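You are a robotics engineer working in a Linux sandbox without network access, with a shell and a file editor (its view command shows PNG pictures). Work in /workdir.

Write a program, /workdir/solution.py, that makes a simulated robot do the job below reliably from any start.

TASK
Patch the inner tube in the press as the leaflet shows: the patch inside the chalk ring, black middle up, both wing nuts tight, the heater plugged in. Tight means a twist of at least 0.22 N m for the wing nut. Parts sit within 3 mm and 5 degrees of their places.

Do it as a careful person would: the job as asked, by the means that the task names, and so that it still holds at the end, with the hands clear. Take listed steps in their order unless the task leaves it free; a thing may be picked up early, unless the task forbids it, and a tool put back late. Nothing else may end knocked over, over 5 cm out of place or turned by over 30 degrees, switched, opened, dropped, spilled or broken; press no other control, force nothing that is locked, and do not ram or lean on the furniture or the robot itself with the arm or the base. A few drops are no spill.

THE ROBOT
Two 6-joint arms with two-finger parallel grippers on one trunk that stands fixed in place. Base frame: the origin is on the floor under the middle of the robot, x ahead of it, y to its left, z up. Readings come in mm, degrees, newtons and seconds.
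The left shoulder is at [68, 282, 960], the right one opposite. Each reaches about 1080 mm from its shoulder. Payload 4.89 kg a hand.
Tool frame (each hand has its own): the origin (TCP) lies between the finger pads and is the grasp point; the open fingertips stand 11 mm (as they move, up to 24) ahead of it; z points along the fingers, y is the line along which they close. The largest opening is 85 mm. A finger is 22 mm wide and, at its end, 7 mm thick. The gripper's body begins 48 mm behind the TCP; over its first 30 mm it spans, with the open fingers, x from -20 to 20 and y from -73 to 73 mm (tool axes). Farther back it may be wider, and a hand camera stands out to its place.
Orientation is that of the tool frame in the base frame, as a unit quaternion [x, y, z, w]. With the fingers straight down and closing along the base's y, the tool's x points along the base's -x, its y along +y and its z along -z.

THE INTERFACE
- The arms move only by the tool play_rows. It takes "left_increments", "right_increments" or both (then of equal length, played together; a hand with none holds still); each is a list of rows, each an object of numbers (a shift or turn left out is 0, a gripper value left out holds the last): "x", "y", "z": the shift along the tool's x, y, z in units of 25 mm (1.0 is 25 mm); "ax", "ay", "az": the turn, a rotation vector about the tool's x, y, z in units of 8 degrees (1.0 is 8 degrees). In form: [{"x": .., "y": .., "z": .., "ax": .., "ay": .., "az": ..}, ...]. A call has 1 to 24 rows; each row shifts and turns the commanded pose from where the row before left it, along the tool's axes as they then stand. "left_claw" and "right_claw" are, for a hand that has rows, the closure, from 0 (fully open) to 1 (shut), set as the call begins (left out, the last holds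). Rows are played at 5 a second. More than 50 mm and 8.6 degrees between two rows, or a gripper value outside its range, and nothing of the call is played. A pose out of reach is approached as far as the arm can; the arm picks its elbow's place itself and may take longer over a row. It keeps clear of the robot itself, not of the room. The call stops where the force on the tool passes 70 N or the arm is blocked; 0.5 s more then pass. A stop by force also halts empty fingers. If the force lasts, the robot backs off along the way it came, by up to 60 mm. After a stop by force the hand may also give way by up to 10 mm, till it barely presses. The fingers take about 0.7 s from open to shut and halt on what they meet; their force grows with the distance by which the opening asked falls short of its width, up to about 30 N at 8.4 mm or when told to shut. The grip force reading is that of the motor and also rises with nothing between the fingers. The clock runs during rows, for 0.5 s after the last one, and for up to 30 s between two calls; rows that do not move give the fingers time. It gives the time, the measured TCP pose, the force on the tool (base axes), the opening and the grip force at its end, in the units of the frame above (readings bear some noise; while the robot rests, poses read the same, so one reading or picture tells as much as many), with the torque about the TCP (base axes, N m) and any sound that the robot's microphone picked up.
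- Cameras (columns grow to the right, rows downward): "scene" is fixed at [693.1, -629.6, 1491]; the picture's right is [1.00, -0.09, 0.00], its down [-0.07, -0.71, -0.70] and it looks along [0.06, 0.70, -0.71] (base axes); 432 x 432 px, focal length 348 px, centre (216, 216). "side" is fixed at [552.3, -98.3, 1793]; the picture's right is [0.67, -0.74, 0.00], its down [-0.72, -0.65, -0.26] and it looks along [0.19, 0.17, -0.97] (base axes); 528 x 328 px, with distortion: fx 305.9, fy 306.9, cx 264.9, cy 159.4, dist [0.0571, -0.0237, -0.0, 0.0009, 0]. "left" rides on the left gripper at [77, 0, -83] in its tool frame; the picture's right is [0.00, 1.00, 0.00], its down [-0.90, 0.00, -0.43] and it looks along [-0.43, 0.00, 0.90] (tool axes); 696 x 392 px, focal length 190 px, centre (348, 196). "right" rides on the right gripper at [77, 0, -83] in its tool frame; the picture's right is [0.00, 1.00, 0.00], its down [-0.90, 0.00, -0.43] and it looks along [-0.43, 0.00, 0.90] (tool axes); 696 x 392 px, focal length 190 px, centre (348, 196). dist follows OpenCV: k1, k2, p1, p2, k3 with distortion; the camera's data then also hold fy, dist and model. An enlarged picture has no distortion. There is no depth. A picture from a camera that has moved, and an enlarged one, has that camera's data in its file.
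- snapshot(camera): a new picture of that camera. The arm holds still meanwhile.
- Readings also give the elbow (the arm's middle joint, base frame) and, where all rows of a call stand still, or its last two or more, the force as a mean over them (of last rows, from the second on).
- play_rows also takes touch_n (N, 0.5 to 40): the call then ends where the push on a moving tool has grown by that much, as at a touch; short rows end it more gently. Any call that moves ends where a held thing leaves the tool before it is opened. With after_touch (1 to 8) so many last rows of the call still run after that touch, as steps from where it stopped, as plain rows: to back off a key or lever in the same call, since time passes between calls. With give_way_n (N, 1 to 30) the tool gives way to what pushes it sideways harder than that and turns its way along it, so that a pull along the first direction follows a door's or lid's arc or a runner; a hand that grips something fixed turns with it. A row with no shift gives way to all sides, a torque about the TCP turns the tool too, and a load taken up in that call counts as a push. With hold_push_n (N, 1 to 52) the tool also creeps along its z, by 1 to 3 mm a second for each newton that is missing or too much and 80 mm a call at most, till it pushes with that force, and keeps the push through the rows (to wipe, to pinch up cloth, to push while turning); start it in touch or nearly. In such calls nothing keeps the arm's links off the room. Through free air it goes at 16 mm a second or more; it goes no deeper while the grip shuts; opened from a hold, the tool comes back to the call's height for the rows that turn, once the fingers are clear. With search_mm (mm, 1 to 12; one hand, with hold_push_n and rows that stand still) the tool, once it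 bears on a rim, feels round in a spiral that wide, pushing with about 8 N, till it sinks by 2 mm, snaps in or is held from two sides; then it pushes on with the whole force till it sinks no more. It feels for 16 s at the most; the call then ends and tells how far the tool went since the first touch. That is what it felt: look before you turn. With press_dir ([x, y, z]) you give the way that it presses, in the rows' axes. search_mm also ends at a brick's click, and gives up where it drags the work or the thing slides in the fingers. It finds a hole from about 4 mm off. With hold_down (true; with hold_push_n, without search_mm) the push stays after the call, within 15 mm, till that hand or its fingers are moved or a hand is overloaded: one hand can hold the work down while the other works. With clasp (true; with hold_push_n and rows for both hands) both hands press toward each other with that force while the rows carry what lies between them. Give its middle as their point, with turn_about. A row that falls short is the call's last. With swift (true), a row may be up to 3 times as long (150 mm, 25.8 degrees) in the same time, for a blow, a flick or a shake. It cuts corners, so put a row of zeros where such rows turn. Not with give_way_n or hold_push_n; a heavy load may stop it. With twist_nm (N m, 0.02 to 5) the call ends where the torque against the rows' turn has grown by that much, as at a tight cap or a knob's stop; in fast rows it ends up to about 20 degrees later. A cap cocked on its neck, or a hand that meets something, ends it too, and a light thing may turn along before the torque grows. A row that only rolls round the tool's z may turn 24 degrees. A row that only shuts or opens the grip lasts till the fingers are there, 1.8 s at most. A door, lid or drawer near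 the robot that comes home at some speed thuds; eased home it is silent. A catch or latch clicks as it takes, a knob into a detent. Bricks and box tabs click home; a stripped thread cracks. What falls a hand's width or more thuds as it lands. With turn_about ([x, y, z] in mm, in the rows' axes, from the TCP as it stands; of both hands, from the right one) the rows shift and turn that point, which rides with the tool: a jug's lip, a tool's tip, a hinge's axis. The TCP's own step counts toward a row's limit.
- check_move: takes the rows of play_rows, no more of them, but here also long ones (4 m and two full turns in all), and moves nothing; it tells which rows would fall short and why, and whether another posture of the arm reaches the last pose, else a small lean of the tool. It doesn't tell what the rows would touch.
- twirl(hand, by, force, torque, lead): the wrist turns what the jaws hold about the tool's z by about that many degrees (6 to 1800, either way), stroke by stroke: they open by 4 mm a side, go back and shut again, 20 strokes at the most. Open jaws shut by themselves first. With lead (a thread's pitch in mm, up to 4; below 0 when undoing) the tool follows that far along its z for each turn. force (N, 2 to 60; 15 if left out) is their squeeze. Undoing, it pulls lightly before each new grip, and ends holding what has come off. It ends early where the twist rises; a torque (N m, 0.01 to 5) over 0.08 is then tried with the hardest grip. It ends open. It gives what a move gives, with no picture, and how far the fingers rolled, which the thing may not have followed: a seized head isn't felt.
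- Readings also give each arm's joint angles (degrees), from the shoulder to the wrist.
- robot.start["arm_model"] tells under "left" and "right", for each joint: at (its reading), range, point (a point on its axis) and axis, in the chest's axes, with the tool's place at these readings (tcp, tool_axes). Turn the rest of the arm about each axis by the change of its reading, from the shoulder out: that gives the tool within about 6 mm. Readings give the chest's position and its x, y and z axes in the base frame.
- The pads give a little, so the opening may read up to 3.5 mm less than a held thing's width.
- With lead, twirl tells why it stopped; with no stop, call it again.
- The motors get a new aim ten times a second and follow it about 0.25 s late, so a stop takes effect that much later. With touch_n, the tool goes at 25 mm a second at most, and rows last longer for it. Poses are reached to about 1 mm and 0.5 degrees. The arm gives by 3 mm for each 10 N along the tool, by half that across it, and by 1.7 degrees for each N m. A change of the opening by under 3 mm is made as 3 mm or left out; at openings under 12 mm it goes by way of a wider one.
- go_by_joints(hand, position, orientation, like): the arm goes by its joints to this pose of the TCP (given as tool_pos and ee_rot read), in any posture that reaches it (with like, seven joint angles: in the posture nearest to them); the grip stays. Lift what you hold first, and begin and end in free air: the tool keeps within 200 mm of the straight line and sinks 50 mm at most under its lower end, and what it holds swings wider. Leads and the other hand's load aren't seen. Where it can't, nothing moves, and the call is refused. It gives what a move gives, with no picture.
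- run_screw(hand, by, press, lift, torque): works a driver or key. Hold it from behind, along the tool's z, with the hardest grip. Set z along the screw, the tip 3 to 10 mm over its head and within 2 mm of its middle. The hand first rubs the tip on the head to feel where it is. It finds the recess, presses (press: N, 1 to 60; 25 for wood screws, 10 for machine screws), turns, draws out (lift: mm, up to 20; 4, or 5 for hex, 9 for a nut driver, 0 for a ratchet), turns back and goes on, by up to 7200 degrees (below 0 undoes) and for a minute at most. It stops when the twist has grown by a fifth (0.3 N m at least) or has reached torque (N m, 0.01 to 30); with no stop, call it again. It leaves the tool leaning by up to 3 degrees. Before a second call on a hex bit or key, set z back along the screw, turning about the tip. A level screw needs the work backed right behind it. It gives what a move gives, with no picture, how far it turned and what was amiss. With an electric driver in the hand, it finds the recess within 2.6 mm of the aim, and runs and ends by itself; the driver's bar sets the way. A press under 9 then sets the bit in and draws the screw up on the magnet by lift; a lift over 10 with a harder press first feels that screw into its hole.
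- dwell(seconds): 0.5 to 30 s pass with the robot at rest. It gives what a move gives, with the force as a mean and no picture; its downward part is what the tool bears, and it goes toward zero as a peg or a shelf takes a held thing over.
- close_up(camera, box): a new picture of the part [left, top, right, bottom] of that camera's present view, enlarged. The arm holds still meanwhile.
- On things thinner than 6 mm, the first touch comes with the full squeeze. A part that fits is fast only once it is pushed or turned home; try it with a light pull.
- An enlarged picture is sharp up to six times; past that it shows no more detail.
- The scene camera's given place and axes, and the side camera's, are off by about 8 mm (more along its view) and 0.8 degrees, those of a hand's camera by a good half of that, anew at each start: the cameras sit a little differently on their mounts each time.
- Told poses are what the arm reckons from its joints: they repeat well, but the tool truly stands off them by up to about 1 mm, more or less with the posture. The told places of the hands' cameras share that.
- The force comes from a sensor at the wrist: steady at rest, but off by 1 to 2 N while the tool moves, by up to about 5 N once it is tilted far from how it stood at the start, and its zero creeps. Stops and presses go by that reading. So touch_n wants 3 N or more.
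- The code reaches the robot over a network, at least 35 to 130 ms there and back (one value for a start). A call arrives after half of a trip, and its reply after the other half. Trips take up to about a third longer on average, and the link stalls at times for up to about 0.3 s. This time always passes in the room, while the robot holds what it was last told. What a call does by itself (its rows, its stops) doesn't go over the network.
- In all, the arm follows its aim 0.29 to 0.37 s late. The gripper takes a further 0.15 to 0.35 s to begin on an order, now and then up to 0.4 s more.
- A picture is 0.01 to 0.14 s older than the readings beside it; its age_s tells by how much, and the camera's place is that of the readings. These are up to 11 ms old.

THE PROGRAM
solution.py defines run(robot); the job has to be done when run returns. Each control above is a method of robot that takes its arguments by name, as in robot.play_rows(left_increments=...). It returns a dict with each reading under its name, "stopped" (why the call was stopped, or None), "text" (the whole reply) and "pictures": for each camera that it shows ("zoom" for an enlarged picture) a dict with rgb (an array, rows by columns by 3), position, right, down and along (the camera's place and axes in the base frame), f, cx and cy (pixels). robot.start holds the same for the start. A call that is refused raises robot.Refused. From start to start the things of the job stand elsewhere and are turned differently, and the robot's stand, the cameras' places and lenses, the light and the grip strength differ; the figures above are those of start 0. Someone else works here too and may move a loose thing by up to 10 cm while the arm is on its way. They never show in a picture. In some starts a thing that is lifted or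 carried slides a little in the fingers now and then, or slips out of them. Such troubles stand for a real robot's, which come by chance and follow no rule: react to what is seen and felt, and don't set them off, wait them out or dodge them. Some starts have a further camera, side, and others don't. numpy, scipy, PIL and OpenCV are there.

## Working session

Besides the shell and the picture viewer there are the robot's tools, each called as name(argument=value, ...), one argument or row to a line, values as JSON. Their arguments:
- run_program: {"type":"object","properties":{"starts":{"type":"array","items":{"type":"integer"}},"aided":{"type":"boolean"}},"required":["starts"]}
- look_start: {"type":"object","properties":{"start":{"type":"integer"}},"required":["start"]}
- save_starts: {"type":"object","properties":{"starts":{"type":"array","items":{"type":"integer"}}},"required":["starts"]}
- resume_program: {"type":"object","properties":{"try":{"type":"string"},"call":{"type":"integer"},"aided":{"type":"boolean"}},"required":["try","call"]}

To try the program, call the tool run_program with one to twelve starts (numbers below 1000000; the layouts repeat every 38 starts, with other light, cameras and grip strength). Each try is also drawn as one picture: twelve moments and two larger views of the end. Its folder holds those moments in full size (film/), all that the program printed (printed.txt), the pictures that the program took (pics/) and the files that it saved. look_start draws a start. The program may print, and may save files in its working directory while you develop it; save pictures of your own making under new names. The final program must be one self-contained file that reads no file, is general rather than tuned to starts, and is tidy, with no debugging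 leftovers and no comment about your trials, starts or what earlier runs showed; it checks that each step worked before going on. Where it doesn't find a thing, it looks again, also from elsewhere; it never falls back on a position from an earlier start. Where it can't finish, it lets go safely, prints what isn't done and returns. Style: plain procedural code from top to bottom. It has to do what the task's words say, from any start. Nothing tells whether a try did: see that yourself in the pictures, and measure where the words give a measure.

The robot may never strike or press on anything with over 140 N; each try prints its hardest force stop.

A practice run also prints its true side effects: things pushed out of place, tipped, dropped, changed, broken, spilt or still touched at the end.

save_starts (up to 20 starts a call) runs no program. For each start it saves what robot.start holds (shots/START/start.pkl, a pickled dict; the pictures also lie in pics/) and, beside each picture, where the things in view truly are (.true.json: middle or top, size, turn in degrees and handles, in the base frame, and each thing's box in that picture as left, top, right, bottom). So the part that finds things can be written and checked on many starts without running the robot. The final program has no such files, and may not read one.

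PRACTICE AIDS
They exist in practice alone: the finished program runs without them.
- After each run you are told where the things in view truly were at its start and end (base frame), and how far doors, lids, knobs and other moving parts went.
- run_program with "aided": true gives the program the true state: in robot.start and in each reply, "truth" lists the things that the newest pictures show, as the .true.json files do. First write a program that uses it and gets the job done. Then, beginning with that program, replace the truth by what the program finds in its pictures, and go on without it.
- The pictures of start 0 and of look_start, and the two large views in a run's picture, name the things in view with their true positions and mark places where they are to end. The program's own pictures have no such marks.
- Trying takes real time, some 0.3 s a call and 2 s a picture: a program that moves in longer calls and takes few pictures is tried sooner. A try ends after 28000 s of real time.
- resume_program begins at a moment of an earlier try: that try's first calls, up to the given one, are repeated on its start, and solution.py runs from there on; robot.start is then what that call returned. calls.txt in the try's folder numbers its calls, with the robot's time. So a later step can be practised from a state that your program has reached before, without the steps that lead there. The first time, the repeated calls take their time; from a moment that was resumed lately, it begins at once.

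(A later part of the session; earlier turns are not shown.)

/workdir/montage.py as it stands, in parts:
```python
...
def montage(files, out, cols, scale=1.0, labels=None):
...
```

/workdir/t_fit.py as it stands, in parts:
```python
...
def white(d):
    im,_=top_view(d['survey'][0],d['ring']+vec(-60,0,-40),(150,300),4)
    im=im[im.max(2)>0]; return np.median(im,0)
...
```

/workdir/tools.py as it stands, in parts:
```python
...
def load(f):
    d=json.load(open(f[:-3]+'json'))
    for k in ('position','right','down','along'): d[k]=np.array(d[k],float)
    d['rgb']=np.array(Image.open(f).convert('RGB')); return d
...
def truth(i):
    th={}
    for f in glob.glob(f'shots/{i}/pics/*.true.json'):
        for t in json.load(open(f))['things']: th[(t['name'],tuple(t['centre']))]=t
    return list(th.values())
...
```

```bash
cd /workdir && cat p1_core.py p2_press.py
```

```text
import cv2
import numpy as np
from scipy.optimize import least_squares
from scipy.spatial.transform import Rotation as Rot

HANDS = ("right", "left")
SIDE = {"left": 1.0, "right": -1.0}
UP = np.array([0.0, 0.0, 1.0])
FINGERS_DOWN = np.diag([-1.0, 1.0, -1.0])

state = {}


class Trouble(Exception):
    """A step could not be done."""


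def vec(*values):
    return np.array(values, float)


def unit(v):
    return v / np.linalg.norm(v)


def wrap(angle, period=360.0):
    return (angle + period / 2) % period - period / 2


def heading(angle):
    return vec(np.cos(np.radians(angle)), np.sin(np.radians(angle)), 0.0)


def bearing(v):
    return float(np.degrees(np.arctan2(v[1], v[0])))


def turn(rotvec):
    return Rot.from_rotvec(np.radians(rotvec)).as_matrix()


# ---------------------------------------------------------------- arms

def attitude(yaw, lean=(0.0, 0.0)):
    """Tool axes with the fingers down, turned by yaw, then swung toward lean (degrees in x and y)."""
    return turn([lean[1], -lean[0], 0.0]) @ turn(UP * yaw) @ FINGERS_DOWN


def yaw_and_lean(axes):
    z = axes[:, 2]
    flat = np.hypot(z[0], z[1])
    lean = z[:2] / max(flat, 1e-9) * np.degrees(np.arctan2(flat, -z[2]))
    return bearing(-(turn([-lean[1], lean[0], 0.0]) @ axes)[:, 0]), lean


def shoulder(hand):
    return state["shoulder"][hand]


def arm_plane(hand, place, axes):
    """Bearing of the arm's plane, and the millimetres of reach to spare at a tool pose."""
    wrist = place - 242.0 * axes[:, 2] - shoulder(hand)
    angle = bearing(wrist) + SIDE[hand] * np.degrees(np.arcsin(min(134.0 / np.hypot(*wrist[:2]), 1.0)))
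    joint = wrist - 100.0 * unit(np.cross(axes[:, 2], heading(angle + 90)))
    return angle, 817.0 - np.hypot(joint @ heading(angle), joint[2])


def spare_reach(hand, place, axes):
    return arm_plane(hand, place, axes)[1]


def wrist_roll(hand, place, axes):
    return wrap(yaw_and_lean(axes)[0] - arm_plane(hand, place, axes)[0])


def call(name, **arguments):
    reply = getattr(state["robot"], name)(**arguments)
    state["readings"].update(reply)
    return reply


def reading(hand, name):
    return np.array(state["readings"][f"{hand}_{name}"], float)


def tool(hand):
    return reading(hand, "tool_pos"), Rot.from_quat(reading(hand, "ee_rot")).as_matrix()


def play(hand, rows, opening=None, **options):
    if opening is not None:
        options[hand + "_claw"] = float(np.clip(1.0 - opening / 85.0, 0.0, 1.0))
    return call("play_rows", **{hand + "_increments": rows}, **options)


def row(shift=(0, 0, 0), rotvec=(0, 0, 0)):
    values = np.r_[np.divide(shift, 25.0), np.divide(rotvec, 8.0)]
    return dict(zip(("x", "y", "z", "ax", "ay", "az"), map(float, values)))


def rows_through(hand, poses, step=45.0, swing=8.0):
    """Rows from the present pose through the given ones, turning the way the wrist's range allows."""
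    def describe(place, axes):
        roll = wrist_roll(hand, place, axes)
        return np.r_[place, arm_plane(hand, place, axes)[0] + roll, yaw_and_lean(axes)[1]]

    place, axes = tool(hand)
    start, rows = describe(place, axes), []
    for pose in poses:
        change = describe(*pose) - start
        count = int(max(1, np.ceil(np.linalg.norm(change[:3]) / step),
                        np.ceil((abs(change[3]) + np.linalg.norm(change[4:])) / swing)))
        for k in range(1, count + 1):
            at = start + change * k / count
            next_axes = attitude(at[3], at[4:])
            rows.append(row(axes.T @ (at[:3] - place), Rot.from_matrix(axes.T @ next_axes).as_rotvec(degrees=True)))
            place, axes = at[:3], next_axes
        start = start + change
    return rows


def follow(hand, poses, opening=None, step=45.0, rest=0, **options):
    """Move through the poses; returns why the arm stopped early, or None."""
    rows = rows_through(hand, poses, step) + [row()] * rest
    for first in range(0, len(rows), 24):
        stopped = play(hand, rows[first:first + 24], opening, **options)["stopped"]
        if stopped:
            return stopped
    return None


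def move(hand, place, axes=None, **options):
    return follow(hand, [(place, tool(hand)[1] if axes is None else axes)], **options)


# ---------------------------------------------------------------- cameras

def camera_of(hand, picture):
    """A hand picture with the camera's pose corrected for how it sits on its mount."""
    axes = np.stack([picture["right"], picture["down"], picture["along"]], 1)
    view = dict(rgb=picture["rgb"], f=picture["f"], centre=vec(picture["cx"], picture["cy"]),
                told=(np.array(picture["position"], float), Rot.from_matrix(axes).as_matrix()))
    return remounted(view, state["mount"][hand])


def remounted(view, mount):
    place, axes = view["told"]
    return dict(view, place=place + axes @ mount[:3], axes=axes @ turn(mount[3:6]))


def project(view, points):
    local = (points - view["place"]) @ view["axes"]
    return view["centre"] + view["f"] * local[..., :2] / np.maximum(local[..., 2:], 1.0)


def sample(image, pixels, outside=cv2.BORDER_CONSTANT):
    pixels = np.clip(pixels - 0.5, -9999, 9999).astype(np.float32)
    return cv2.remap(image, pixels[..., 0], pixels[..., 1], cv2.INTER_LINEAR, borderMode=outside)


def top_view(view, middle, half, grain):
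    """The picture as a map of the level plane through middle; rows run along x, columns along y."""
    half = np.broadcast_to(half, 2)
    xs, ys = (middle[k] + np.arange(-half[k], half[k] + grain / 2, grain) for k in (0, 1))
    points = np.stack(np.broadcast_arrays(xs[:, None], ys[None, :], middle[2]), -1)
    return sample(view["rgb"].astype(np.float32), project(view, points)), points


def ring_points(radius, count=48, start=0.0, stop=360.0):
    angles = np.radians(np.linspace(start, stop, count, endpoint=False))
    return radius * np.stack([np.cos(angles), np.sin(angles), 0 * angles], -1)


def look(hand, points, most=6.0):
    """An enlarged picture that takes in the given points."""
    place, axes = tool(hand)
    mount = state["camera"][hand]
    whole = remounted(dict(mount, told=(place + axes @ mount["place"], axes @ mount["axes"])), state["mount"][hand])
    pixels = project(whole, np.reshape(points, (-1, 3)))
    frame = 2 * mount["centre"]
    low, high = np.clip(pixels.min(0), 0, frame), np.clip(pixels.max(0), 0, frame)
    half = frame / 2 * np.clip(((high - low + 4) / frame).max(), 1 / most, 0.9)
    middle = np.clip((low + high) / 2, half, frame - half)
    box = [int(round(v)) for v in np.r_[middle - half, middle + half]]
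    return camera_of(hand, call("close_up", camera=hand, box=box)["pictures"]["zoom"])


def begin(robot):
    state.update(robot=robot, readings=dict(robot.start), shoulder={}, camera={},
                 mount={hand: np.zeros(6) for hand in HANDS})
    for hand in HANDS:
        state["shoulder"][hand] = np.add(robot.start["chest position"], robot.start["arm_model"][hand]["point"][0])
        place, axes = tool(hand)
        view = camera_of(hand, robot.start["pictures"][hand])
        state["camera"][hand] = dict(f=view["f"], centre=view["centre"],
                                     place=axes.T @ (view["place"] - place), axes=axes.T @ view["axes"])


# ---------------------------------------------------------------- the press

RING_RADIUS = 23.3
BOLTS = np.array([[x, y, -25.2] for x in (-61.0, 61.0) for y in (-76.0, 76.0)])


def bright_lines(image, width):
    grey = cv2.GaussianBlur(image.mean(2), (0, 0), 0.7)
    return cv2.morphologyEx(grey, cv2.MORPH_TOPHAT, cv2.getStructuringElement(cv2.MORPH_ELLIPSE, (width, width)))


def find_ring(view, near, half):
    """Middle and apparent radius of the chalk ring on the level plane through near, or None."""
    image, points = top_view(view, near, np.add(half, 32), 1.0)
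    lines = np.sqrt(bright_lines(image, 7))
    distance = np.hypot(*np.mgrid[-32:33, -32:33])
    best = (0.0, None, None)
    for radius in RING_RADIUS + np.arange(-2, 2.1):
        pattern = np.exp(-(distance - radius) ** 2 / 2.5).astype(np.float32)
        match = cv2.matchTemplate(lines, pattern, cv2.TM_CCOEFF_NORMED)
        i, j = np.unravel_index(match.argmax(), match.shape)
        if match[i, j] > best[0]:
            best = (match[i, j], points[i + 32, j + 32], radius)
    score, middle, radius = best
    if score < 0.45:
        return None
    grey, spokes, steps = view["rgb"].astype(np.float32).mean(2), ring_points(1.0, 90), np.arange(-3, 3.01, 0.2)
    for _ in range(3):
        profile = sample(grey, project(view, middle + spokes[:, None] * (radius + steps)[:, None]))
        ground = np.maximum(profile[:, :2].mean(1), profile[:, -2:].mean(1))[:, None]
        weight = np.maximum(profile - (ground + profile.max(1, keepdims=True)) / 2, 0)
        clear = weight.sum(1) > 0.4 * np.median(weight.sum(1))
        offsets = (weight @ steps)[clear] / weight.sum(1)[clear]
        terms = np.c_[spokes[clear, :2], np.ones(clear.sum())]
        change = least_squares(lambda c: terms @ c - offsets, np.zeros(3), loss="cauchy", f_scale=0.15).x
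        middle, radius = middle + vec(*change[:2], 0), radius + change[2]
    return middle, radius


def find_bolt(view, near):
    """Middle of a bright bolt head on the press's base, or None."""
    image, points = top_view(view, near, 11, 0.25)
    grey = cv2.GaussianBlur(image.min(2), (0, 0), 1.5)
    ground, peak = np.median(grey), np.percentile(grey[16:-16, 16:-16], 94)
    count, labels, stats, middles = cv2.connectedComponentsWithStats((grey > (ground + peak) / 2).astype(np.uint8))
    for k in range(1, count):
        left, top, width, height, area = stats[k]
        inside = min(left, top) > 0 and max(left + width, top + height) < len(grey)
        if inside and peak > ground + 15 and 400 < area < 1700 and area > 0.6 * max(width, height) ** 2:
            return points[labels == k].mean(0)
    return None


def press_marks(view, near, yaw, half=25):
    """The ring's middle and the bolt heads in a picture, as (point on the press, pixel) pairs."""
    ring = find_ring(view, near, half)
    if ring is None:
        return []
    marks = [(np.zeros(3), project(view, ring[0]))]
    middle = view["place"] + (ring[0] - view["place"]) * RING_RADIUS / ring[1]
    for bolt in BOLTS:
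        found = find_bolt(view, middle + turn(UP * yaw) @ bolt)
        if found is not None:
            marks.append((bolt, project(view, found)))
    return marks


def calibrate(hand, near, yaw=0.0):
    """Look at the press from five wrist poses; solve for the camera's seat and the press's place."""
    away = (near - shoulder(hand)) * [1, 1, 0]
    ahead, across = unit(away), np.cross(UP, unit(away))
    spot = near - ahead * max(np.linalg.norm(away) - 810.0, 0.0) + UP * 170.0
    facing = bearing(ahead) + SIDE[hand] * 9.0
    poses = [(spot, attitude(facing)),
             (spot, attitude(facing + 80)),
             (spot - 50 * across, attitude(facing, 25 * across[:2])),
             (spot + 50 * across, attitude(facing, -25 * across[:2])),
             (spot, attitude(facing - 80))]
    seen = []
    for pose in poses:
        follow(hand, [pose], rest=3)
        view = look(hand, near + BOLTS * 1.35)
        marks = press_marks(view, near, yaw, 40)
        if marks:
            seen.append((view, np.array([m[0] for m in marks]), np.array([m[1] for m in marks])))

    def misfit(x):
        errors = [project(remounted(view, x[:6]), x[6:9] + points @ turn(UP * x[9]).T) - pixels
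                  for view, points, pixels in seen]
        return np.r_[np.concatenate(errors).ravel(), x[:3] / 50, x[3:6] / 5]

    solution = least_squares(misfit, np.r_[state["mount"][hand], near, yaw], loss="cauchy", f_scale=0.5)
    state["mount"][hand] = solution.x[:6]
    print(hand, 'calib', [len(s[1]) for s in seen], solution.x.round(2), np.abs(solution.fun).max().round(2))
    return solution.x[6:9], solution.x[9]
```

```bash
cd /workdir && cat p3_parts.py dev.py exp.py tools.py montage.py
```

```text
# ---------------------------------------------------------------- the loose parts

def arc(x, radius, low, high, bevel=0.0, start=0.0, stop=360.0):
    """Outline rows (x, y, normal x, normal y, low, high, bevel) of a round wall; a radius below 0 is a hole."""
    count = max(3, int(abs(radius) * np.radians(stop - start) / 1.5))
    gap = (stop - start) / count / 2
    spokes = ring_points(1.0, count, start + gap, stop + gap)[:, :2]
    return np.c_[[x, 0] + abs(radius) * spokes, np.sign(radius) * spokes, np.tile([low, high, bevel], (count, 1))]


def wall(a, b, low, high, bevel=0.0):
    """Outline rows of a straight wall that faces to the right of the way from a to b."""
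    along = np.subtract(b, a)
    count = max(2, int(np.linalg.norm(along) / 1.5))
    points = a + along * ((np.arange(count) + 0.5) / count)[:, None]
    return np.c_[points, np.tile([*unit(vec(along[1], -along[0])), low, high, bevel], (count, 1))]


def both_ends(*pieces):
    half = np.concatenate(pieces)
    return np.r_[half, half * [-1, -1, -1, -1, 1, 1, 1]]


OUTLINES = {
    "patch": np.r_[arc(0, 20, 0, 3), arc(0, -14.5, 3.4, 3.4)],
    "plate": arc(0, 27, 8, 8),
    "block": both_ends(wall((27, 27), (-27, 27), 4, 26, 2), wall((30, 10), (30, 24), 4, 26, 2),
                       wall((30, -24), (30, -10), 4, 26, 2), arc(54, 11.5, 8, 18, 0, -130, 130),
                       arc(54, -4.7, 8, 18), wall((43, 8), (36, 8), 8, 18), wall((36, -8), (43, -8), 8, 18)),
    "bar": both_ends(wall((66, 19), (-66, 19), 0, 10), wall((68, -18), (68, 18), 0, 10),
                     arc(54, -5.2, 0, 10), arc(0, -13, 0, 10, 0, -90, 90)),
    "nut": both_ends(arc(0, 8.5, 0, 10, 0, 20, 160), arc(0, -4.25, 0, 10, 0, -90, 90),
                     wall((18, 1.5), (12, 1.5), 9, 19), wall((12, -1.5), (18, -1.5), 9, 19),
                     wall((19.5, -1.2), (19.5, 1.2), 12, 20, 3.5)),
    "plug": both_ends(wall((11.5, 9), (-11.5, 9), 0, 18, 2.5), wall((14, -6.5), (14, 6.5), 0, 18, 2.5)),
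}
FACE = {"patch": 3.0, "plate": 8.0, "block": 20.0, "bar": 10.0, "nut": 10.0, "plug": 14.0}


def ramp(values, low, high):
    return np.clip((values - low) / (high - low), 0, 1)


def paint(kind, image):
    """How much each pixel of a white-balanced picture has the colour of this kind of part."""
    red, green, blue = np.moveaxis(image, -1, 0) / (cv2.dilate(image.max(-1), np.ones((3, 3))) + 0.1)
    light = np.log(np.maximum(image.min(-1), 0.05))
    yellow = ramp(green - blue, 0.04, 0.6) * ramp(red - green, 0.5, 0.35) * ramp(green - red, 0.1, 0.0)
    return {"patch": ramp(red - green, 0.2, 0.6) * ramp(green - blue, 0.0, 0.1),
            "plate": light * 1.5,
            "block": ramp(red - green, 0.05, 0.6) * ramp(green - blue, 0.2, 0.1),
            "bar": ramp(blue - red, 0.06, 0.6),
            "nut": np.maximum(yellow, ramp(light, 0.2, 0.6)),
            "plug": np.maximum(yellow, ramp(light, 0.4, 0.7) * ramp(green - blue, 0.02, 0.1)),
            "press": ramp(green - np.maximum(red, blue), 0.03, 0.12)}[kind].astype(np.float32)


def candidates(kind, view, middle, half, grain, most=4):
    """Places on the level plane through middle that match the part's outline, best first: (score, place, yaw)."""
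    outline = OUTLINES[kind]
    radius = int(np.abs(outline[:, :2]).max() * 1.1 / grain) + 2
    image, points = top_view(view, middle + UP * FACE[kind], half, grain)
    smooth = cv2.GaussianBlur(paint(kind, image), (0, 0), 1.0)
    slopes = np.array(np.gradient(smooth)) * cv2.erode((image.max(2) > 0).astype(np.uint8), np.ones((7, 7)))
    slopes /= np.hypot(*slopes) + 0.03
    best, best_yaw = np.zeros(smooth.shape, np.float32), np.zeros(smooth.shape)
    for yaw in [0] if kind in ("patch", "plate") else np.arange(-90, 90, 3 if radius * grain > 50 else 10):
        spin = turn(UP * yaw)[:2, :2]
        cells = tuple(np.round(outline[:, :2] @ spin.T / grain).astype(int).T + radius)
        score = 0
        for slope, normal in zip(slopes, spin @ outline[:, 2:4].T):
            kernel = np.zeros((2 * radius + 1,) * 2, np.float32)
            np.add.at(kernel, cells, -normal / len(outline))
            score = score + cv2.filter2D(slope, -1, kernel, borderType=cv2.BORDER_CONSTANT)
        best_yaw[score > best] = yaw
        best = np.maximum(best, score)
    found = []
    for _ in range(most):
        peak = np.unravel_index(best.argmax(), best.shape)
        found.append((float(best[peak]), points[peak] - UP * FACE[kind], float(best_yaw[peak])))
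        best[np.linalg.norm(points - points[peak], axis=-1) < max(12, 0.6 * radius * grain)] = 0
    return found


def silhouette(outline, eye):
    """Where the walls of an outline end as seen from eye, and the outward directions there."""
    normal, (low, high, bevel) = outline[:, 2:4], outline[:, 4:].T
    out, rise = ((eye[:2] - outline[:, :2]) * normal).sum(1), eye[2] - (low + high) / 2
    outward = np.c_[normal * rise[:, None], -out] / np.hypot(out, rise)[:, None]
    corner = np.c_[outline[:, :2] - normal * bevel[:, None], np.where(out < 0, high - bevel, low + bevel)]
    return corner + outward * bevel[:, None], outward


def fit(kind, view, place, axes, freedom, spans=(5.0, 2.5, 1.2)):
    """Pull a part's outline onto the picture's edges; freedom is how far it may shift and turn along its own axes.

    Returns the share of the outline that lies on an edge, and the pose.
    """
    def posed(x):
        return place + axes @ (x * freedom)[:3], axes @ turn((x * freedom)[3:])

    def pixels(x, points):
        origin, frame = posed(x)
        return project(view, origin + points @ frame.T)

    image, x = cv2.GaussianBlur(paint(kind, view["rgb"]), (0, 0), 0.8), np.zeros(6)
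    for span in spans:
        origin, frame = posed(x)
        points, outward = silhouette(OUTLINES[kind], (view["place"] - origin) @ frame)
        steps = np.arange(-span - 0.6, span + 0.61, 0.15)
        path = pixels(x, points[:, None] + outward[:, None] * steps[:, None])
        profile = sample(image, path, cv2.BORDER_REPLICATE)
        drop, steps = profile[:, :-8] - profile[:, 8:], steps[4:-4]
        peak = (drop * (1 - 0.5 * (steps / span) ** 2)).argmax(1)
        strength = drop[np.arange(len(peak)), peak]
        weight = np.maximum(drop - 0.6 * strength[:, None], 0) * (np.abs(steps - steps[peak, None]) < 1.0)
        seen = (strength > 0.12) & ((path > 0) & (path < image.shape[::-1])).all((1, 2))
        if seen.sum() < 8:
            return 0.0, place, axes
        offset = weight[seen] @ steps / weight[seen].sum(1)
        points, outward = points[seen], outward[seen]
        target = pixels(x, points + outward * offset[:, None])
        across = pixels(x, points + outward) - pixels(x, points)
        across /= (across ** 2).sum(1, keepdims=True)

        def misses(x):
            return ((pixels(x, points) - target) * across).sum(1)

        for _ in range(6):
            miss = misses(x)
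            slope = np.stack([(misses(x + 0.01 * e) - miss) / 0.01 for e in np.eye(6)])
            trust = 1 / (1 + (miss / (0.25 * span)) ** 2) ** 2 / (0.4 * span) ** 2
            x = x - np.linalg.solve(slope * trust @ slope.T + np.eye(6), slope * trust @ miss + x)
    state["dbg"]=(seen,misses(x))
    return float((np.abs(misses(x)) < 0.6).sum() / len(seen)), *posed(x)

np.set_printoptions(precision=2,suppress=True,linewidth=200)
def truth_of(name):
    out=[]
    for cam in ('scene','side','right','left'):
        out=[t for t in state['robot'].snapshot(camera=cam)['truth'] if name in t['name']]
        if out: return out
    return out
def show(hand,tag=''):
    r=state['readings']; p,A=tool(hand); y,l=yaw_and_lean(A)
    print(tag,'t=%.1f'%r['clock'],p,'yaw %.1f'%y,l,'F',reading(hand,'wrist_force'),'T',reading(hand,'wrist_torque'),'w',r[hand+'_gripper_width'],'g',r[hand+'_gripper_force'],(r.get('stopped') or '').replace('the force on the tool changed by as much as was asked','touch').split('; the commanded')[0])
def tip(w): return float(np.interp(w,[0,18,40,55,85],[23.8,24.1,22.3,20.0,10.8]))
def fine(h,p,A,tol=0.4,n=4,**k):
    for i in range(n):
        move(h,p,A,**k)
        q,B=tool(h)
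        if np.linalg.norm(q-p)<tol and Rot.from_matrix(A.T@B).magnitude()<0.005: break
def grip(h,w): return play(h,[row()],opening=w)
def over(h,p,A,z=930,**k):
    q,B=tool(h)
    r=follow(h,[(vec(q[0],q[1],max(z,q[2])),B),(vec(p[0],p[1],z),A),(p,A)],**k)
    if r: show(h,'OVER')
    return r
def hand_pic(h,k=3):
    p,A=tool(h); return look(h,p+A@vec(0,0,20),k)

def near_press(): print([ (t['name'][-6:],t['centre'],t.get('yaw'),t.get('tilt')) for t in state['readings']['truth'] if abs(t['centre'][0]-690)<70 and abs(t['centre'][1]-35)<30])
def resume(robot):
    state.update(robot=robot, readings=dict(robot.start), shoulder={h:vec(60,420*SIDE[h],960) for h in HANDS},
      mount={h:np.zeros(6) for h in HANDS}, camera={h:dict(f=189.5,centre=vec(348,196),place=vec(76.7,0,-82.6),axes=np.array([[0,1,0],[-0.902,0,-0.431],[-0.431,0,0.902]]).T) for h in HANDS})
def tr(cam='right',names=('plate','nut','patch','bar')):
    r=state['robot'].snapshot(camera=cam)['truth']
    print('   ',[(t['name'][-5:],*[int(v) for v in t['centre']],int(t['yaw']),t['tilt']) for t in r if any(n in t['name'] for n in names) and t['centre'][2]>775 and 'yaw' in t])
import pickle
def reachable(hand,p,yaw,most=10):
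    out=unit((p-shoulder(hand))[:2])
    for l in range(most+1):
        A=attitude(yaw,l*out)
        if spare_reach(hand,p,A)>4: return A
def find_base(views):
    best=(0,None)
    for v in views:
        im,pts=top_view(v,vec(760,0,755),(260,420),4.0)
        g=(im[...,1]-np.maximum(im[...,0],im[...,2]))/(im[...,1]+10)
        m=cv2.GaussianBlur((g>0.08).astype(np.float32),(0,0),12)
        if m.max()>best[0]: best=(m.max(),pts[np.unravel_index(m.argmax(),m.shape)])
    return best[1]
def run(robot):
    begin(robot)
    data=dict(survey=[],parts=[],truth={})
    def keep():
        for t in state['readings']['truth']: data['truth'].setdefault((t['name'],tuple(t['centre'])),t)
    keep()
    for h in HANDS:
        y=200*SIDE[h]
        follow(h,[(vec(600,y,1130),attitude(0,(12,0)))],opening=85,rest=2)
        data['survey'].append(look(h,[vec(x,y+d,740) for x in (470,1000) for d in (-330,330)])); keep()
    follow('left',[(vec(480,450,1080),attitude(0))])
    base=find_base(data['survey']); print('base',base)
    ring,yaw=calibrate('right',vec(base[0],base[1],780))
    data.update(ring=ring,mount=state['mount']['right'])
    h='right'
    for n in ('rubber patch','mould plate','heater block','clamp bar','wing nut','heater plug'):
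        for t in [t for t in list(data['truth'].values()) if n in t['name']]:
            c=np.array(t['centre'],float)
            yaw=wrap(t['yaw']+(90 if n in('heater block','clamp bar') else 0),180)
            if n in ('rubber patch','mould plate','heater plug'): yaw=0
            z=880 if np.linalg.norm((c-ring)[:2])<170 or n=='heater plug' or np.random.rand()<0.3 else c[2]+60
            p=vec(c[0],c[1],z); out=unit((p-shoulder(h))*[1,1,0])
            while reachable(h,p,yaw) is None: p=p-out*10
            over(h,p,reachable(h,p,yaw),z=920,rest=2)
            v=look(h,c+np.r_[ring_points(85 if n in('heater block','clamp bar') else 55,8)])
            now=[u for u in state['readings']['truth'] if n in u['name']]
            data['parts'].append((n,v,now,tool(h)))
    pickle.dump(data,open('data.pkl','wb'))
import numpy as np, cv2, json, glob, pickle
from PIL import Image
from montage import montage
def load(f):
    d=json.load(open(f[:-3]+'json'))
    for k in ('position','right','down','along'): d[k]=np.array(d[k],float)
    d['rgb']=np.array(Image.open(f).convert('RGB')); return d
def proj(pic,P):
    d=np.asarray(P,float)-pic['position']; z=d@pic['along']
    x,y=d@pic['right']/z,d@pic['down']/z
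    if 'dist' in pic:
        k=pic['dist'];r2=x*x+y*y;s=1+k[0]*r2+k[1]*r2*r2+k[4]*r2**3
        x,y=x*s+2*k[2]*x*y+k[3]*(r2+2*x*x),y*s+k[2]*(r2+2*y*y)+2*k[3]*x*y
    return np.stack([pic['cx']+pic['f']*x,pic['cy']+pic.get('fy',pic['f'])*y],-1)
def ortho(pic,c,z,half,res):
    hx,hy=(half,half) if np.isscalar(half) else half
    xs=c[0]+np.arange(hx,-hx,-res); ys=c[1]+np.arange(hy,-hy,-res)
    X,Y=np.meshgrid(xs,ys,indexing='ij')
    uv=proj(pic,np.stack([X,Y,np.full_like(X,z)],-1)).astype(np.float32)
    return cv2.remap(pic['rgb'],uv[...,0]-0.5,uv[...,1]-0.5,cv2.INTER_LINEAR),X,Y
def truth(i):
    th={}
    for f in glob.glob(f'shots/{i}/pics/*.true.json'):
        for t in json.load(open(f))['things']: th[(t['name'],tuple(t['centre']))]=t
    return list(th.values())
def ortho2(pic,c,z,yaw,half,res,grid=10):
    a=np.radians(yaw); e1=np.array([np.cos(a),np.sin(a)]); e2=np.array([-np.sin(a),np.cos(a)])
    us=np.arange(-half[0],half[0],res); vs=np.arange(half[1],-half[1],-res)
    U,V=np.meshgrid(us,vs)
    P=np.stack([c[0]+U*e1[0]+V*e2[0],c[1]+U*e1[1]+V*e2[1],np.full_like(U,z)],-1)
    uv=proj(pic,P).astype(np.float32)
    im=cv2.remap(pic['rgb'],uv[...,0]-0.5,uv[...,1]-0.5,cv2.INTER_CUBIC)
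    if grid:
        o=im.copy()
        for g in range(-200,201,grid):
            x=int(round((g+half[0])/res)); y=int(round((half[1]-g)/res))
            cv2.line(o,(x,0),(x,im.shape[0]),(0,255,255) if g else (255,0,255),1); cv2.line(o,(0,y),(im.shape[1],y),(0,255,255) if g else (255,0,255),1)
        im=cv2.addWeighted(im,0.7,o,0.3,0)
    return im
import sys, numpy as np
from PIL import Image, ImageDraw
def montage(files, out, cols, scale=1.0, labels=None):
    ims=[Image.open(f).convert('RGB') if isinstance(f,str) else Image.fromarray(f) for f in files]
    w=int(max(i.width for i in ims)*scale); h=int(max(i.height for i in ims)*scale)
    rows=(len(ims)+cols-1)//cols
    M=Image.new('RGB',(w*cols,h*rows))
    for k,i in enumerate(ims):
        i=i.resize((int(i.width*scale),int(i.height*scale)),Image.LANCZOS)
        d=ImageDraw.Draw(i); d.text((3,3),str(labels[k]) if labels else str(k),fill=(255,255,0))
        M.paste(i,((k%cols)*w,(k//cols)*h))
    M.save(out)
```

```bash
cd /workdir && cat t_lay.py t_fit.py t_fit2.py t_held.py; python3 -c "
from tools import *
for t in truth(0): print({k:v for k,v in t.items() if k!='box'})
"; nproc; free -g
```

```text
from tools import *
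exec(open('p1_core.py').read()+open('p2_press.py').read()+open('p3_parts.py').read())
state['shoulder']={h:vec(60,420*SIDE[h],960) for h in HANDS}
def need(h,p):
    out=unit((p-shoulder(h))[:2])
    for l in range(30):
        if spare_reach(h,p,attitude(0,l*out))>2: return l
    return 99
rings={}
for i in range(38):
    T=truth(i); g=lambda n:[t for t in T if n in t['name']]
    if g('blue lead'): ring=np.array(g('blue lead')[0]['centre'][:2])+(111,-526)
    else:
        p=load(f'shots/{i}/pics/000_scene.png'); im,X,Y=ortho(p,(780,-60),755,(220,300),4); im=im.astype(np.float32)
        m=cv2.GaussianBlur(paint('press',im/np.median(im.reshape(-1,3),0)),(0,0),16); k=np.unravel_index(m.argmax(),m.shape)
        ring=np.array([round((X[k]-690)/50)*50+690,round((Y[k]-35)/50)*50+35])
    rings[i]=ring
    f=lambda p:'%d/%d'%(need('right',p),need('left',p))
    s=f"{i:2d} {ring[0]:.0f},{ring[1]:.0f}{' ' if g('blue lead') else '?'} ring {f(vec(*ring,875))} far {f(vec(ring[0]+54,ring[1],868))} |"
    for n in ('rubber patch','mould plate','heater block','clamp bar','wing nut'):
        for t in g(n):
            p=vec(*t['centre'][:2],785)
            if need('right',p)>0: s+=f" {n.split()[1]} {f(p)}"
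    t=g('heater plug')[0]; e=heading(t['yaw']); p=vec(*t['centre'])-13*e+UP*40
    s+=' plug spare %.0f'%spare_reach('right',p,attitude(t['yaw']-180,55*e[:2]))
    print(s)
from tools import *
import time,sys
exec(open('p1_core.py').read()+open('p2_press.py').read()+open('p3_parts.py').read())
np.set_printoptions(precision=1,suppress=True,linewidth=200)
K={'rubber patch':'patch','mould plate':'plate','heater block':'block','clamp bar':'bar','wing nut':'nut','heater plug':'plug'}
def overlay(v,raw,kind,p,A):
    im=raw.copy(); pts,_=silhouette(OUTLINES[kind],(v['place']-p)@A)
    for q in project(v,p+pts@A.T): cv2.circle(im,tuple(int(c*16-8) for c in q),20,(0,255,0),-1,shift=4)
    return im
def white(d):
    im,_=top_view(d['survey'][0],d['ring']+vec(-60,0,-40),(150,300),4)
    im=im[im.max(2)>0]; return np.median(im,0)
if __name__=='__main__':
  ims=[];lab=[]
  for f in sorted(glob.glob('runs/022_*/data.pkl')):
    d=pickle.load(open(f,'rb')); w=white(d); s=f[14:16]
    for n,v,now,t in d['parts']:
        k=K[n]; raw=v['rgb']; v=dict(v,rgb=(raw/w).astype(np.float32))
        now=[u for u in now if u['name']!='patch rest']
        T=min(now,key=lambda u:np.linalg.norm(np.array(u['centre'][:2])-t[0][:2]))
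        c=vec(*T['centre'][:2],760 if k=='patch' else 740)
        t0=time.time()
        cs=candidates(k,v,c+vec(5,-7,0),100 if k in('block','bar') else 60,1.0,2)
        r=[fit(k,v,p,turn(UP*y),vec(10,10,1,0.01,0.01,15)) for sc,p,y in cs]
        q,p,A=r[0]
        print(s,k,'cand %.2f/%.2f'%(cs[0][0],cs[1][0]),'q %.2f/%.2f'%(q,r[1][0]),p-c,'yaw %.1f'%wrap(bearing(A[:,0])-T['yaw']-(90 if k in('block','bar') else 0),180) if k not in('patch','plate') else '','%.2fs'%(time.time()-t0))
        ims.append(np.ascontiguousarray(overlay(v,raw,k,p,A)[:,152:544])); lab.append(s)
  montage(ims,'m1.png',7,0.5,lab)
from t_fit import *
import t_fit
ims=[]
for st,idx in ((54,2),(46,2),(52,2),(54,3),(48,3),(54,0),(48,4),(59,6),(54,6)):
    d=pickle.load(open(f'runs/022_start{st}/data.pkl','rb')); n,v,now,t=d['parts'][idx]; w=white(d)
    k=K[n]; raw=v['rgb']; v=dict(v,rgb=(raw/w).astype(np.float32))
    T=min([u for u in now if u['name']!='patch rest'],key=lambda u:np.linalg.norm(np.array(u['centre'][:2])-t[0][:2]))
    c=vec(*T['centre'][:2],760 if k=='patch' else 740)
    q,p,A=fit(k,v,c,turn(UP*(T['yaw']+(90 if k in('block','bar') else 0))),vec(10,10,.01,0.01,0.01,15))
    pts,_=silhouette(OUTLINES[k],(v['place']-p)@A); px=project(v,p+pts@A.T)
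    im=(np.dstack([paint(k,v['rgb'])]*3).clip(0,1)*128+raw*0.5).astype(np.uint8)
    mid=(px.max(0)+px.min(0))/2; h=(px.max(0)-px.min(0)).max()/2*1.1; sc=220/h
    im=cv2.warpAffine(im,np.array([[sc,0,220-(mid[0]-.5)*sc],[0,sc,220-(mid[1]-.5)*sc]]),(440,440))
    seen,miss=state.get('dbg',(np.zeros(len(px),bool),[])); m=np.full(len(px),9.);m[seen]=miss
    for a,b in zip((px-mid)*sc+220,m): cv2.circle(im,tuple(int(c*16) for c in a),24,(0,255,0) if abs(b)<0.3 else (255,255,0) if abs(b)<0.6 else (255,0,255) if b!=9 else (0,255,255),-1,shift=4)
    ims.append(im); print(st,k,q,p-c); state.pop('dbg',0)
montage(ims,'m1.png',3)
from t_fit import *
state['mount']={'right':vec(-0.08,4.07,-3.79,0.31,0.01,0.07)}
w=None
def V(f):
    global w
    p=load(f); v=camera_of('right',p)
    if w is None: w=np.median(load('runs/016_start28/pics/254_zoom.png')['rgb'][:100,250:450].reshape(-1,3),0)
    return dict(v,rgb=(p['rgb']/w).astype(np.float32)),p['rgb']
z=lambda r,k: sorted(glob.glob(f'runs/{r}_start28/pics/*zoom.png'))[k]
ims=[]
# plug frame: x = pin direction, z = toward the camera side, origin on the bottom face
for f,c,tilt in ((z('016',-1),(689,35,865),1),(z('016',-2),(690,35,919),1),(z('020',-2),(690,34,864),10),(z('020',-1),(691,34,859),10),(z('019',-2),(693,35,858),10),(z('021',-3),(691,34,866),0),(z('021',-2),(691,35,857),0),(z('021',-1),(691,35,848),1),(z('017',-2),(694,35,859),22),(z('018',-1),(682,33,851),15)):
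    v,raw=V(f); A0=np.array([[0,0,-1],[0,-1,0],[-1,0,0.]]).T
    best=(-1,)
    for pv in (0,12,-12):
        A=A0@turn((0,pv,0)); p0=vec(*c)+vec(2,0,1+2)-A[:,2]*9
        r=fit('plug',v,p0,A,vec(8,1,8,1,20,1.5))
        if r[0]>best[0]: best=r
    q,p,A=best; mid=p+A[:,2]*9+A[:,0]*1
    true_tip=vec(*c)+25*vec(-np.sin(np.radians(tilt)),0,-np.cos(np.radians(tilt)))
    print(f[5:8],'zoom %.1f q %.2f'%(v['f']/189.5,q),mid-c,'tilt %.1f vs %d'%(np.degrees(np.arcsin(-A[0,0])),tilt),'tip err',mid+25*A[:,0]-true_tip)
    ims.append(np.ascontiguousarray(overlay(v,raw,'plug',p,A)[:,200:500]))
montage(ims,'m2.png',5,0.9)
{'name': 'rubber patch', 'centre': [625.0, 129.0, 761.0], 'size': [40.0, 39.0, 3.0], 'yaw': -68.0, 'tilt': 0, 'foot_top_z': [760.0, 763.0]}
{'name': 'round mould plate', 'centre': [695.0, 226.0, 744.0], 'size': [54.0, 54.0, 8.0], 'yaw': -110.0, 'tilt': 0, 'foot_top_z': [740.0, 748.0]}
{'name': 'heater block', 'centre': [655.0, 346.0, 762.0], 'size': [54.0, 131.0, 44.0], 'yaw': -139.0, 'tilt': 0, 'foot_top_z': [740.0, 784.0]}
{'name': 'clamp bar', 'centre': [672.0, -249.0, 745.0], 'size': [38.0, 136.0, 10.0], 'yaw': 61.0, 'tilt': 0, 'foot_top_z': [740.0, 750.0]}
{'name': 'wing nut', 'centre': [634.0, -76.0, 750.0], 'size': [39.0, 17.0, 20.0], 'yaw': -149.0, 'tilt': 0, 'foot_top_z': [740.0, 760.0]}
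{'name': 'wing nut', 'centre': [637.0, 67.0, 750.0], 'size': [39.0, 17.0, 20.0], 'yaw': 177.0, 'tilt': 0, 'foot_top_z': [740.0, 760.0]}
{'name': 'heater plug', 'centre': [939.0, -129.0, 749.0], 'size': [18.0, 18.0, 50.0], 'yaw': 91.0, 'tilt': 90, 'foot_top_z': [740.0, 758.0]}
{'name': 'patch rest', 'centre': [625.0, 129.0, 750.0], 'size': [50.0, 50.0, 20.0], 'yaw': -68.0, 'tilt': 0, 'foot_top_z': [740.0, 760.0]}
{'name': 'blue lead', 'centre': [679.0, 511.0, 743.0], 'corners': [[752.0, 488.0, 746.0], [752.0, 534.0, 746.0], [621.0, 526.0, 742.0], [619.0, 493.0, 742.0]], 'top_z': 746.0}
{'name': 'blue plug', 'centre': [776.0, 488.0, 746.0], 'size': [12.0, 12.0, 52.0], 'yaw': -90.0, 'tilt': 90, 'foot_top_z': [740.0, 752.0]}
{'name': 'blue plug', 'centre': [776.0, 534.0, 746.0], 'size': [12.0, 12.0, 52.0], 'yaw': -90.0, 'tilt': 90, 'foot_top_z': [740.0, 752.0]}
{'name': 'orange lead', 'centre': [679.0, 609.0, 743.0], 'corners': [[752.0, 586.0, 746.0], [752.0, 632.0, 746.0], [629.0, 630.0, 742.0], [625.0, 591.0, 742.0]], 'top_z': 746.0}
{'name': 'orange plug', 'centre': [776.0, 586.0, 746.0], 'size': [12.0, 12.0, 52.0], 'yaw': -90.0, 'tilt': 90, 'foot_top_z': [740.0, 752.0]}
2
               total        used        free      shared  buff/cache   available
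Mem:               3           0           3           0           0           3
Swap:              0           0           0
```

View /workdir/start0/pics/000_scene.png

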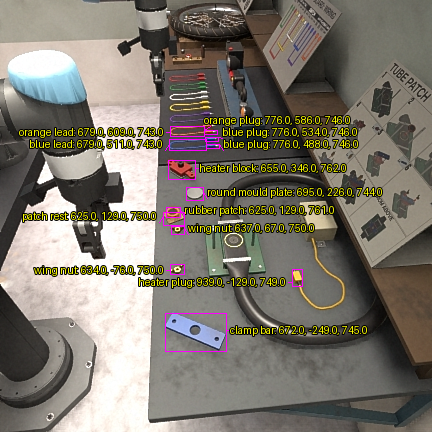

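```bash
cd /workdir && python3 t_lay.py && cat > t_sv.py <<'EOF'
from t_fit import *
ims=[];lab=[]
for f in sorted(glob.glob('runs/022_*/data.pkl'))[:4]:
    d=pickle.load(open(f,'rb'))
    for v in d['survey']: ims.append(v['rgb']); lab.append(f[14:16])
montage(ims,'m1.png',2,0.9,lab)
EOF
python3 t_sv.py
```

```text
 0 790,-15  ring 0/0 far 0/0 | block 12/0 plug spare 40
 1 740,-65  ring 0/0 far 0/0 | block 9/0 plug spare 105
 2 790,-165  ring 0/6 far 0/16 | plug spare 22
 3 840,-115  ring 0/9 far 0/19 | plate 2/0 block 10/0 plug spare 70
 4 640,35? ring 0/0 far 0/0 | plate 7/0 block 28/0 plug spare 222
 5 740,-165  ring 0/0 far 0/7 | plug spare 71
 6 840,-65  ring 0/2 far 0/13 | block 17/0 plug spare 15
 7 790,-65? ring 0/0 far 0/3 | block 11/0 plug spare 50
 8 840,-65? ring 0/2 far 0/13 | plug spare 27
 9 740,-65  ring 0/0 far 0/0 | plug spare 126
10 840,35  ring 0/0 far 9/2 | plate 3/0 block 24/0 plug spare 17
11 790,-165  ring 0/6 far 0/16 | plug spare 51
12 740,-115  ring 0/0 far 0/0 | plug spare 126
13 840,-65  ring 0/2 far 0/13 | block 14/0 plug spare 37
14 840,-65  ring 0/2 far 0/13 | plate 20/0 block 99/0 plug spare 50
15 790,-165? ring 0/6 far 0/16 | plug spare 82
16 740,-115? ring 0/0 far 0/0 | plug spare 136
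17 840,-15? ring 0/0 far 4/7 | plate 2/0 block 99/0 plug spare 49
18 990,-165? ring 13/99 far 26/99 | plate 16/0 block 10/0 plug spare -16
19 790,-165  ring 0/6 far 0/16 | plug spare 58
20 740,-65  ring 0/0 far 0/0 | plug spare 140
21 840,35  ring 0/0 far 9/2 | plate 11/0 block 25/0 plug spare -8
22 740,-115? ring 0/0 far 0/0 | plug spare 189
23 790,-15  ring 0/0 far 0/0 | block 4/0 plug spare 64
24 740,35  ring 0/0 far 0/0 | block 22/0 plug spare 92
25 740,35  ring 0/0 far 0/0 | plate 2/0 block 99/0 plug spare 108
26 790,-165  ring 0/6 far 0/16 | block 11/0 plug spare 97
27 740,-65  ring 0/0 far 0/0 | block 3/0 plug spare 96
28 690,35  ring 0/0 far 0/0 | plug spare 160
29 840,-65  ring 0/2 far 0/13 | plate 3/0 block 29/0 plug spare 35
30 840,-65  ring 0/2 far 0/13 | plug spare 15
31 790,-15? ring 0/0 far 0/0 | plug spare 85
32 790,-65? ring 0/0 far 0/3 | block 5/0 plug spare 83
33 840,-15  ring 0/0 far 4/7 | plate 2/0 block 99/0 plug spare 56
34 740,-65  ring 0/0 far 0/0 | plug spare 95
35 740,-115  ring 0/0 far 0/0 | plug spare 131
36 840,-15  ring 0/0 far 4/7 | plate 4/0 block 25/0 plug spare 17
37 790,-165? ring 0/6 far 0/16 | plug spare 38
```

View /workdir/m1.png

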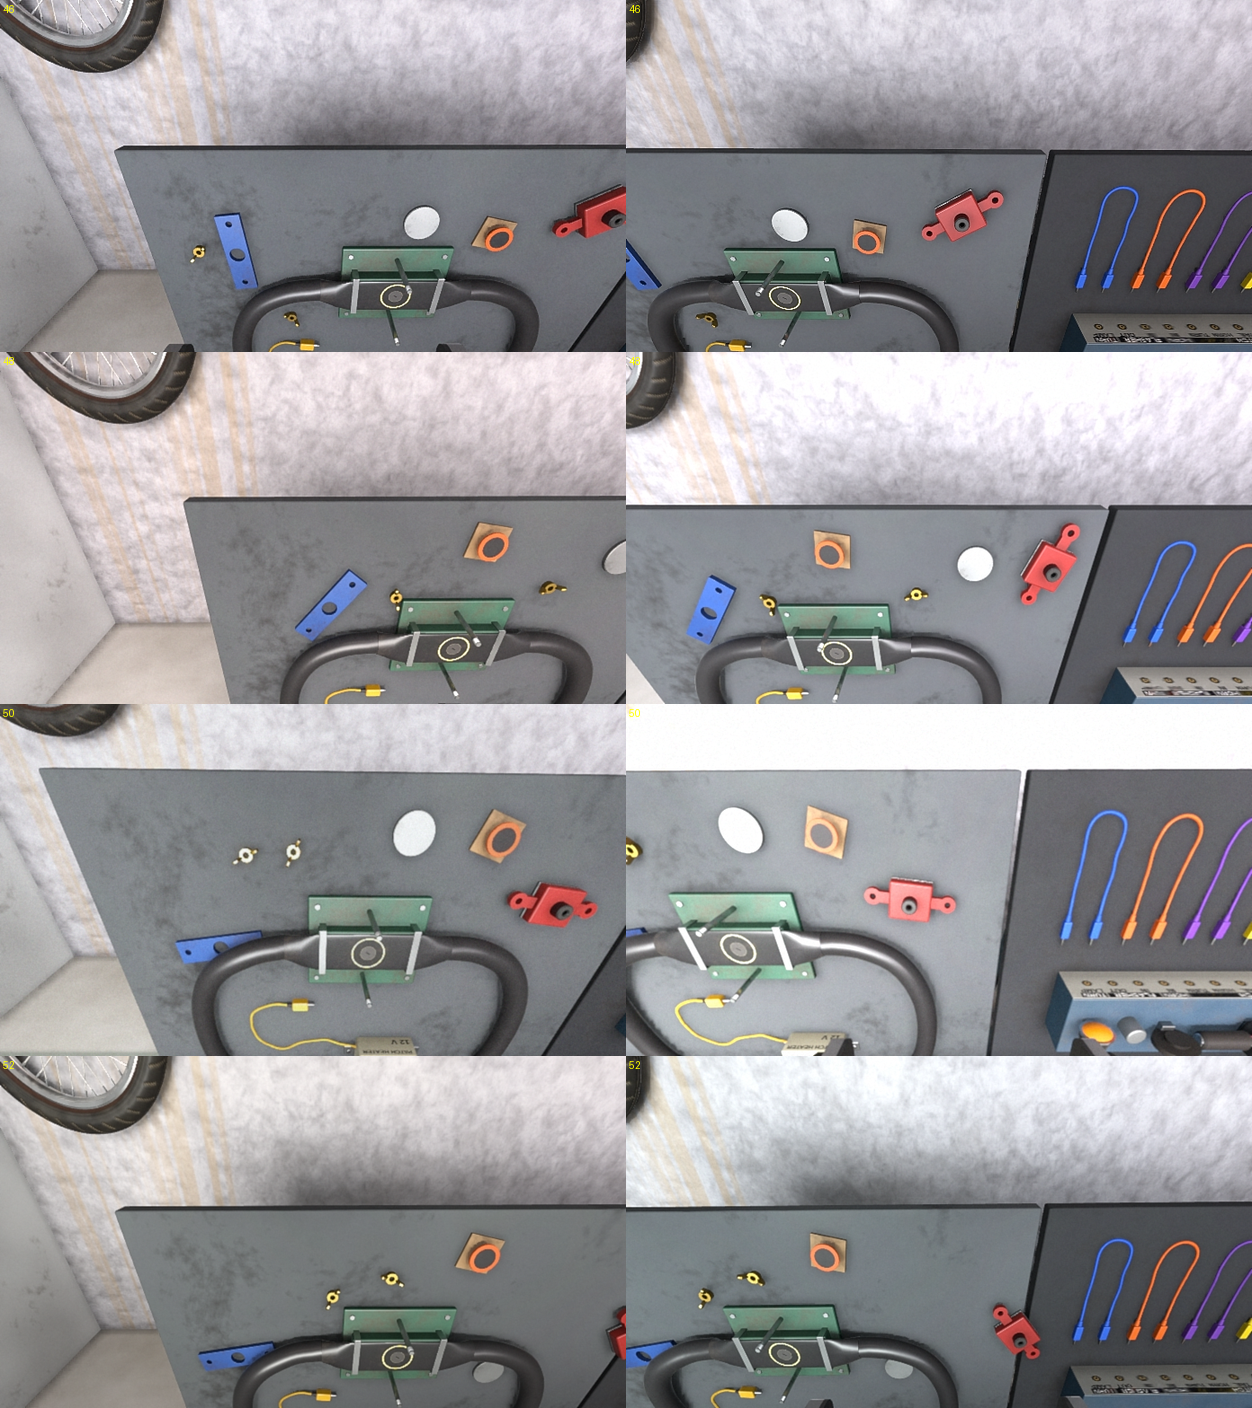

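```bash
cd /workdir && mkdir -p old && cp p1_core.py p2_press.py p3_parts.py exp.py old/ && python3 - <<'EOF'
from t_fit import *
# is exposure constant for a camera within a start?
for f in sorted(glob.glob('runs/022_*/data.pkl')):
    d=pickle.load(open(f,'rb')); w=white(d)
    print(f[14:16],w,[int(np.median(v['rgb'][...,1])) for n,v,now,t in d['parts']], d['ring'], d['mount'])
EOF
grep -h -o '"stopped[^}]*' -r runs/*/calls.txt 2>/dev/null | head -3; head -c 1500 runs/021_start28/calls.txt | tail -c 600; ls runs/022_start46 runs/022_start46/pics | head -60; grep -rh "left the\|leaves\|slip" runs/*/printed.txt | head
```

```text
46 [109.6 112.9 117.7] [106, 120, 96, 130, 97, 107, 113] [840.1 -64.8 780.8] [-1.   2.1  3.3 -0.3  0.2 -0.3]
48 [122.8 123.8 124.5] [108, 106, 103, 96, 106, 97, 108] [839.5  35.  780.2] [ 0.  -0.4  7.5 -0.4  0.4  0.1]
50 [121.3 125.6 128.1] [127, 141, 118, 126, 114, 122, 134] [ 739.1 -118.3  778.8] [0.  0.  0.  0.3 0.3 0.2]
52 [109.6 113.6 113. ] [99, 93, 74, 100, 99, 90, 82] [840.  -64.9 780.3] [ 0.4 -1.8  7.7  0.1 -0.2  0. ]
54 [126.8 137.4 146.6] [132, 108, 128, 106, 121, 120, 111] [ 740.  -115.8  780.3] [ 0.   2.5  1.1 -0.1 -0.3  0.4]
58 [108.8 114.5 122. ] [104, 110, 110, 117, 92, 105, 118] [736.5 -60.9 792.6] [ 0.   0.   0.  -0.1  0.   0. ]
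59 [120.1 115.4 113. ] [89, 95, 94, 93, 95, 89, 99] [840.5  36.5 781.1] [-1.9  5.8 -5.2  0.5 -0.1  0.1]
68 [94.9 99.  99.6] [90, 89, 94, 96, 88, 97, 87] [839.6 -65.4 779.6] [-5.1  2.3  9.4  0.2 -0.1 -0.3]
7 61.9 s close_up
48 62.0 s snapshot
49 65.5 s play_rows
50 66.4 s play_rows
51 68.6 s play_rows
52 69.7 s play_rows
53 73.2 s play_rows
54 74.0 s play_rows
55 74.9 s play_rows
56 75.8 s play_rows
57 76.7 s play_rows
58 79.6 s play_rows
59 80.9 s play_rows
60 82.0 s play_rows
61 82.0 s close_up
62 82.0 s snapshot
63 84.5 s play_rows
64 85.4 s play_rows
65 86.3 s play_rows
66 87.2 s play_rows
67 88.1 s play_rows
68 89.6 s play_rows
69 90.7 s play_rows
70 90.7 s close_up
71 93.4 s play_rows
72 94.3 s play_rows
73 95.2 s play_rows
74 96.1 s play_rows
75 97.0 s play_rows
76 97.0 s close_up
77 98.5runs/022_start46:
calls.txt
data.pkl
film
film.png
pics
printed.txt
solution.py

runs/022_start46/pics:
000_left.json
000_left.png
000_right.json
000_right.png
000_scene.json
000_scene.png
000_side.json
000_side.png
002_zoom.json
002_zoom.png
004_zoom.json
004_zoom.png
008_zoom.json
008_zoom.png
011_zoom.json
011_zoom.png
013_zoom.json
013_zoom.png
016_zoom.json
016_zoom.png
018_zoom.json
018_zoom.png
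021_zoom.json
021_zoom.png
023_zoom.json
023_zoom.png
026_zoom.json
026_zoom.png
028_zoom.json
028_zoom.png
031_zoom.json
031_zoom.png
033_zoom.json
033_zoom.png
036_zoom.json
036_zoom.png
```

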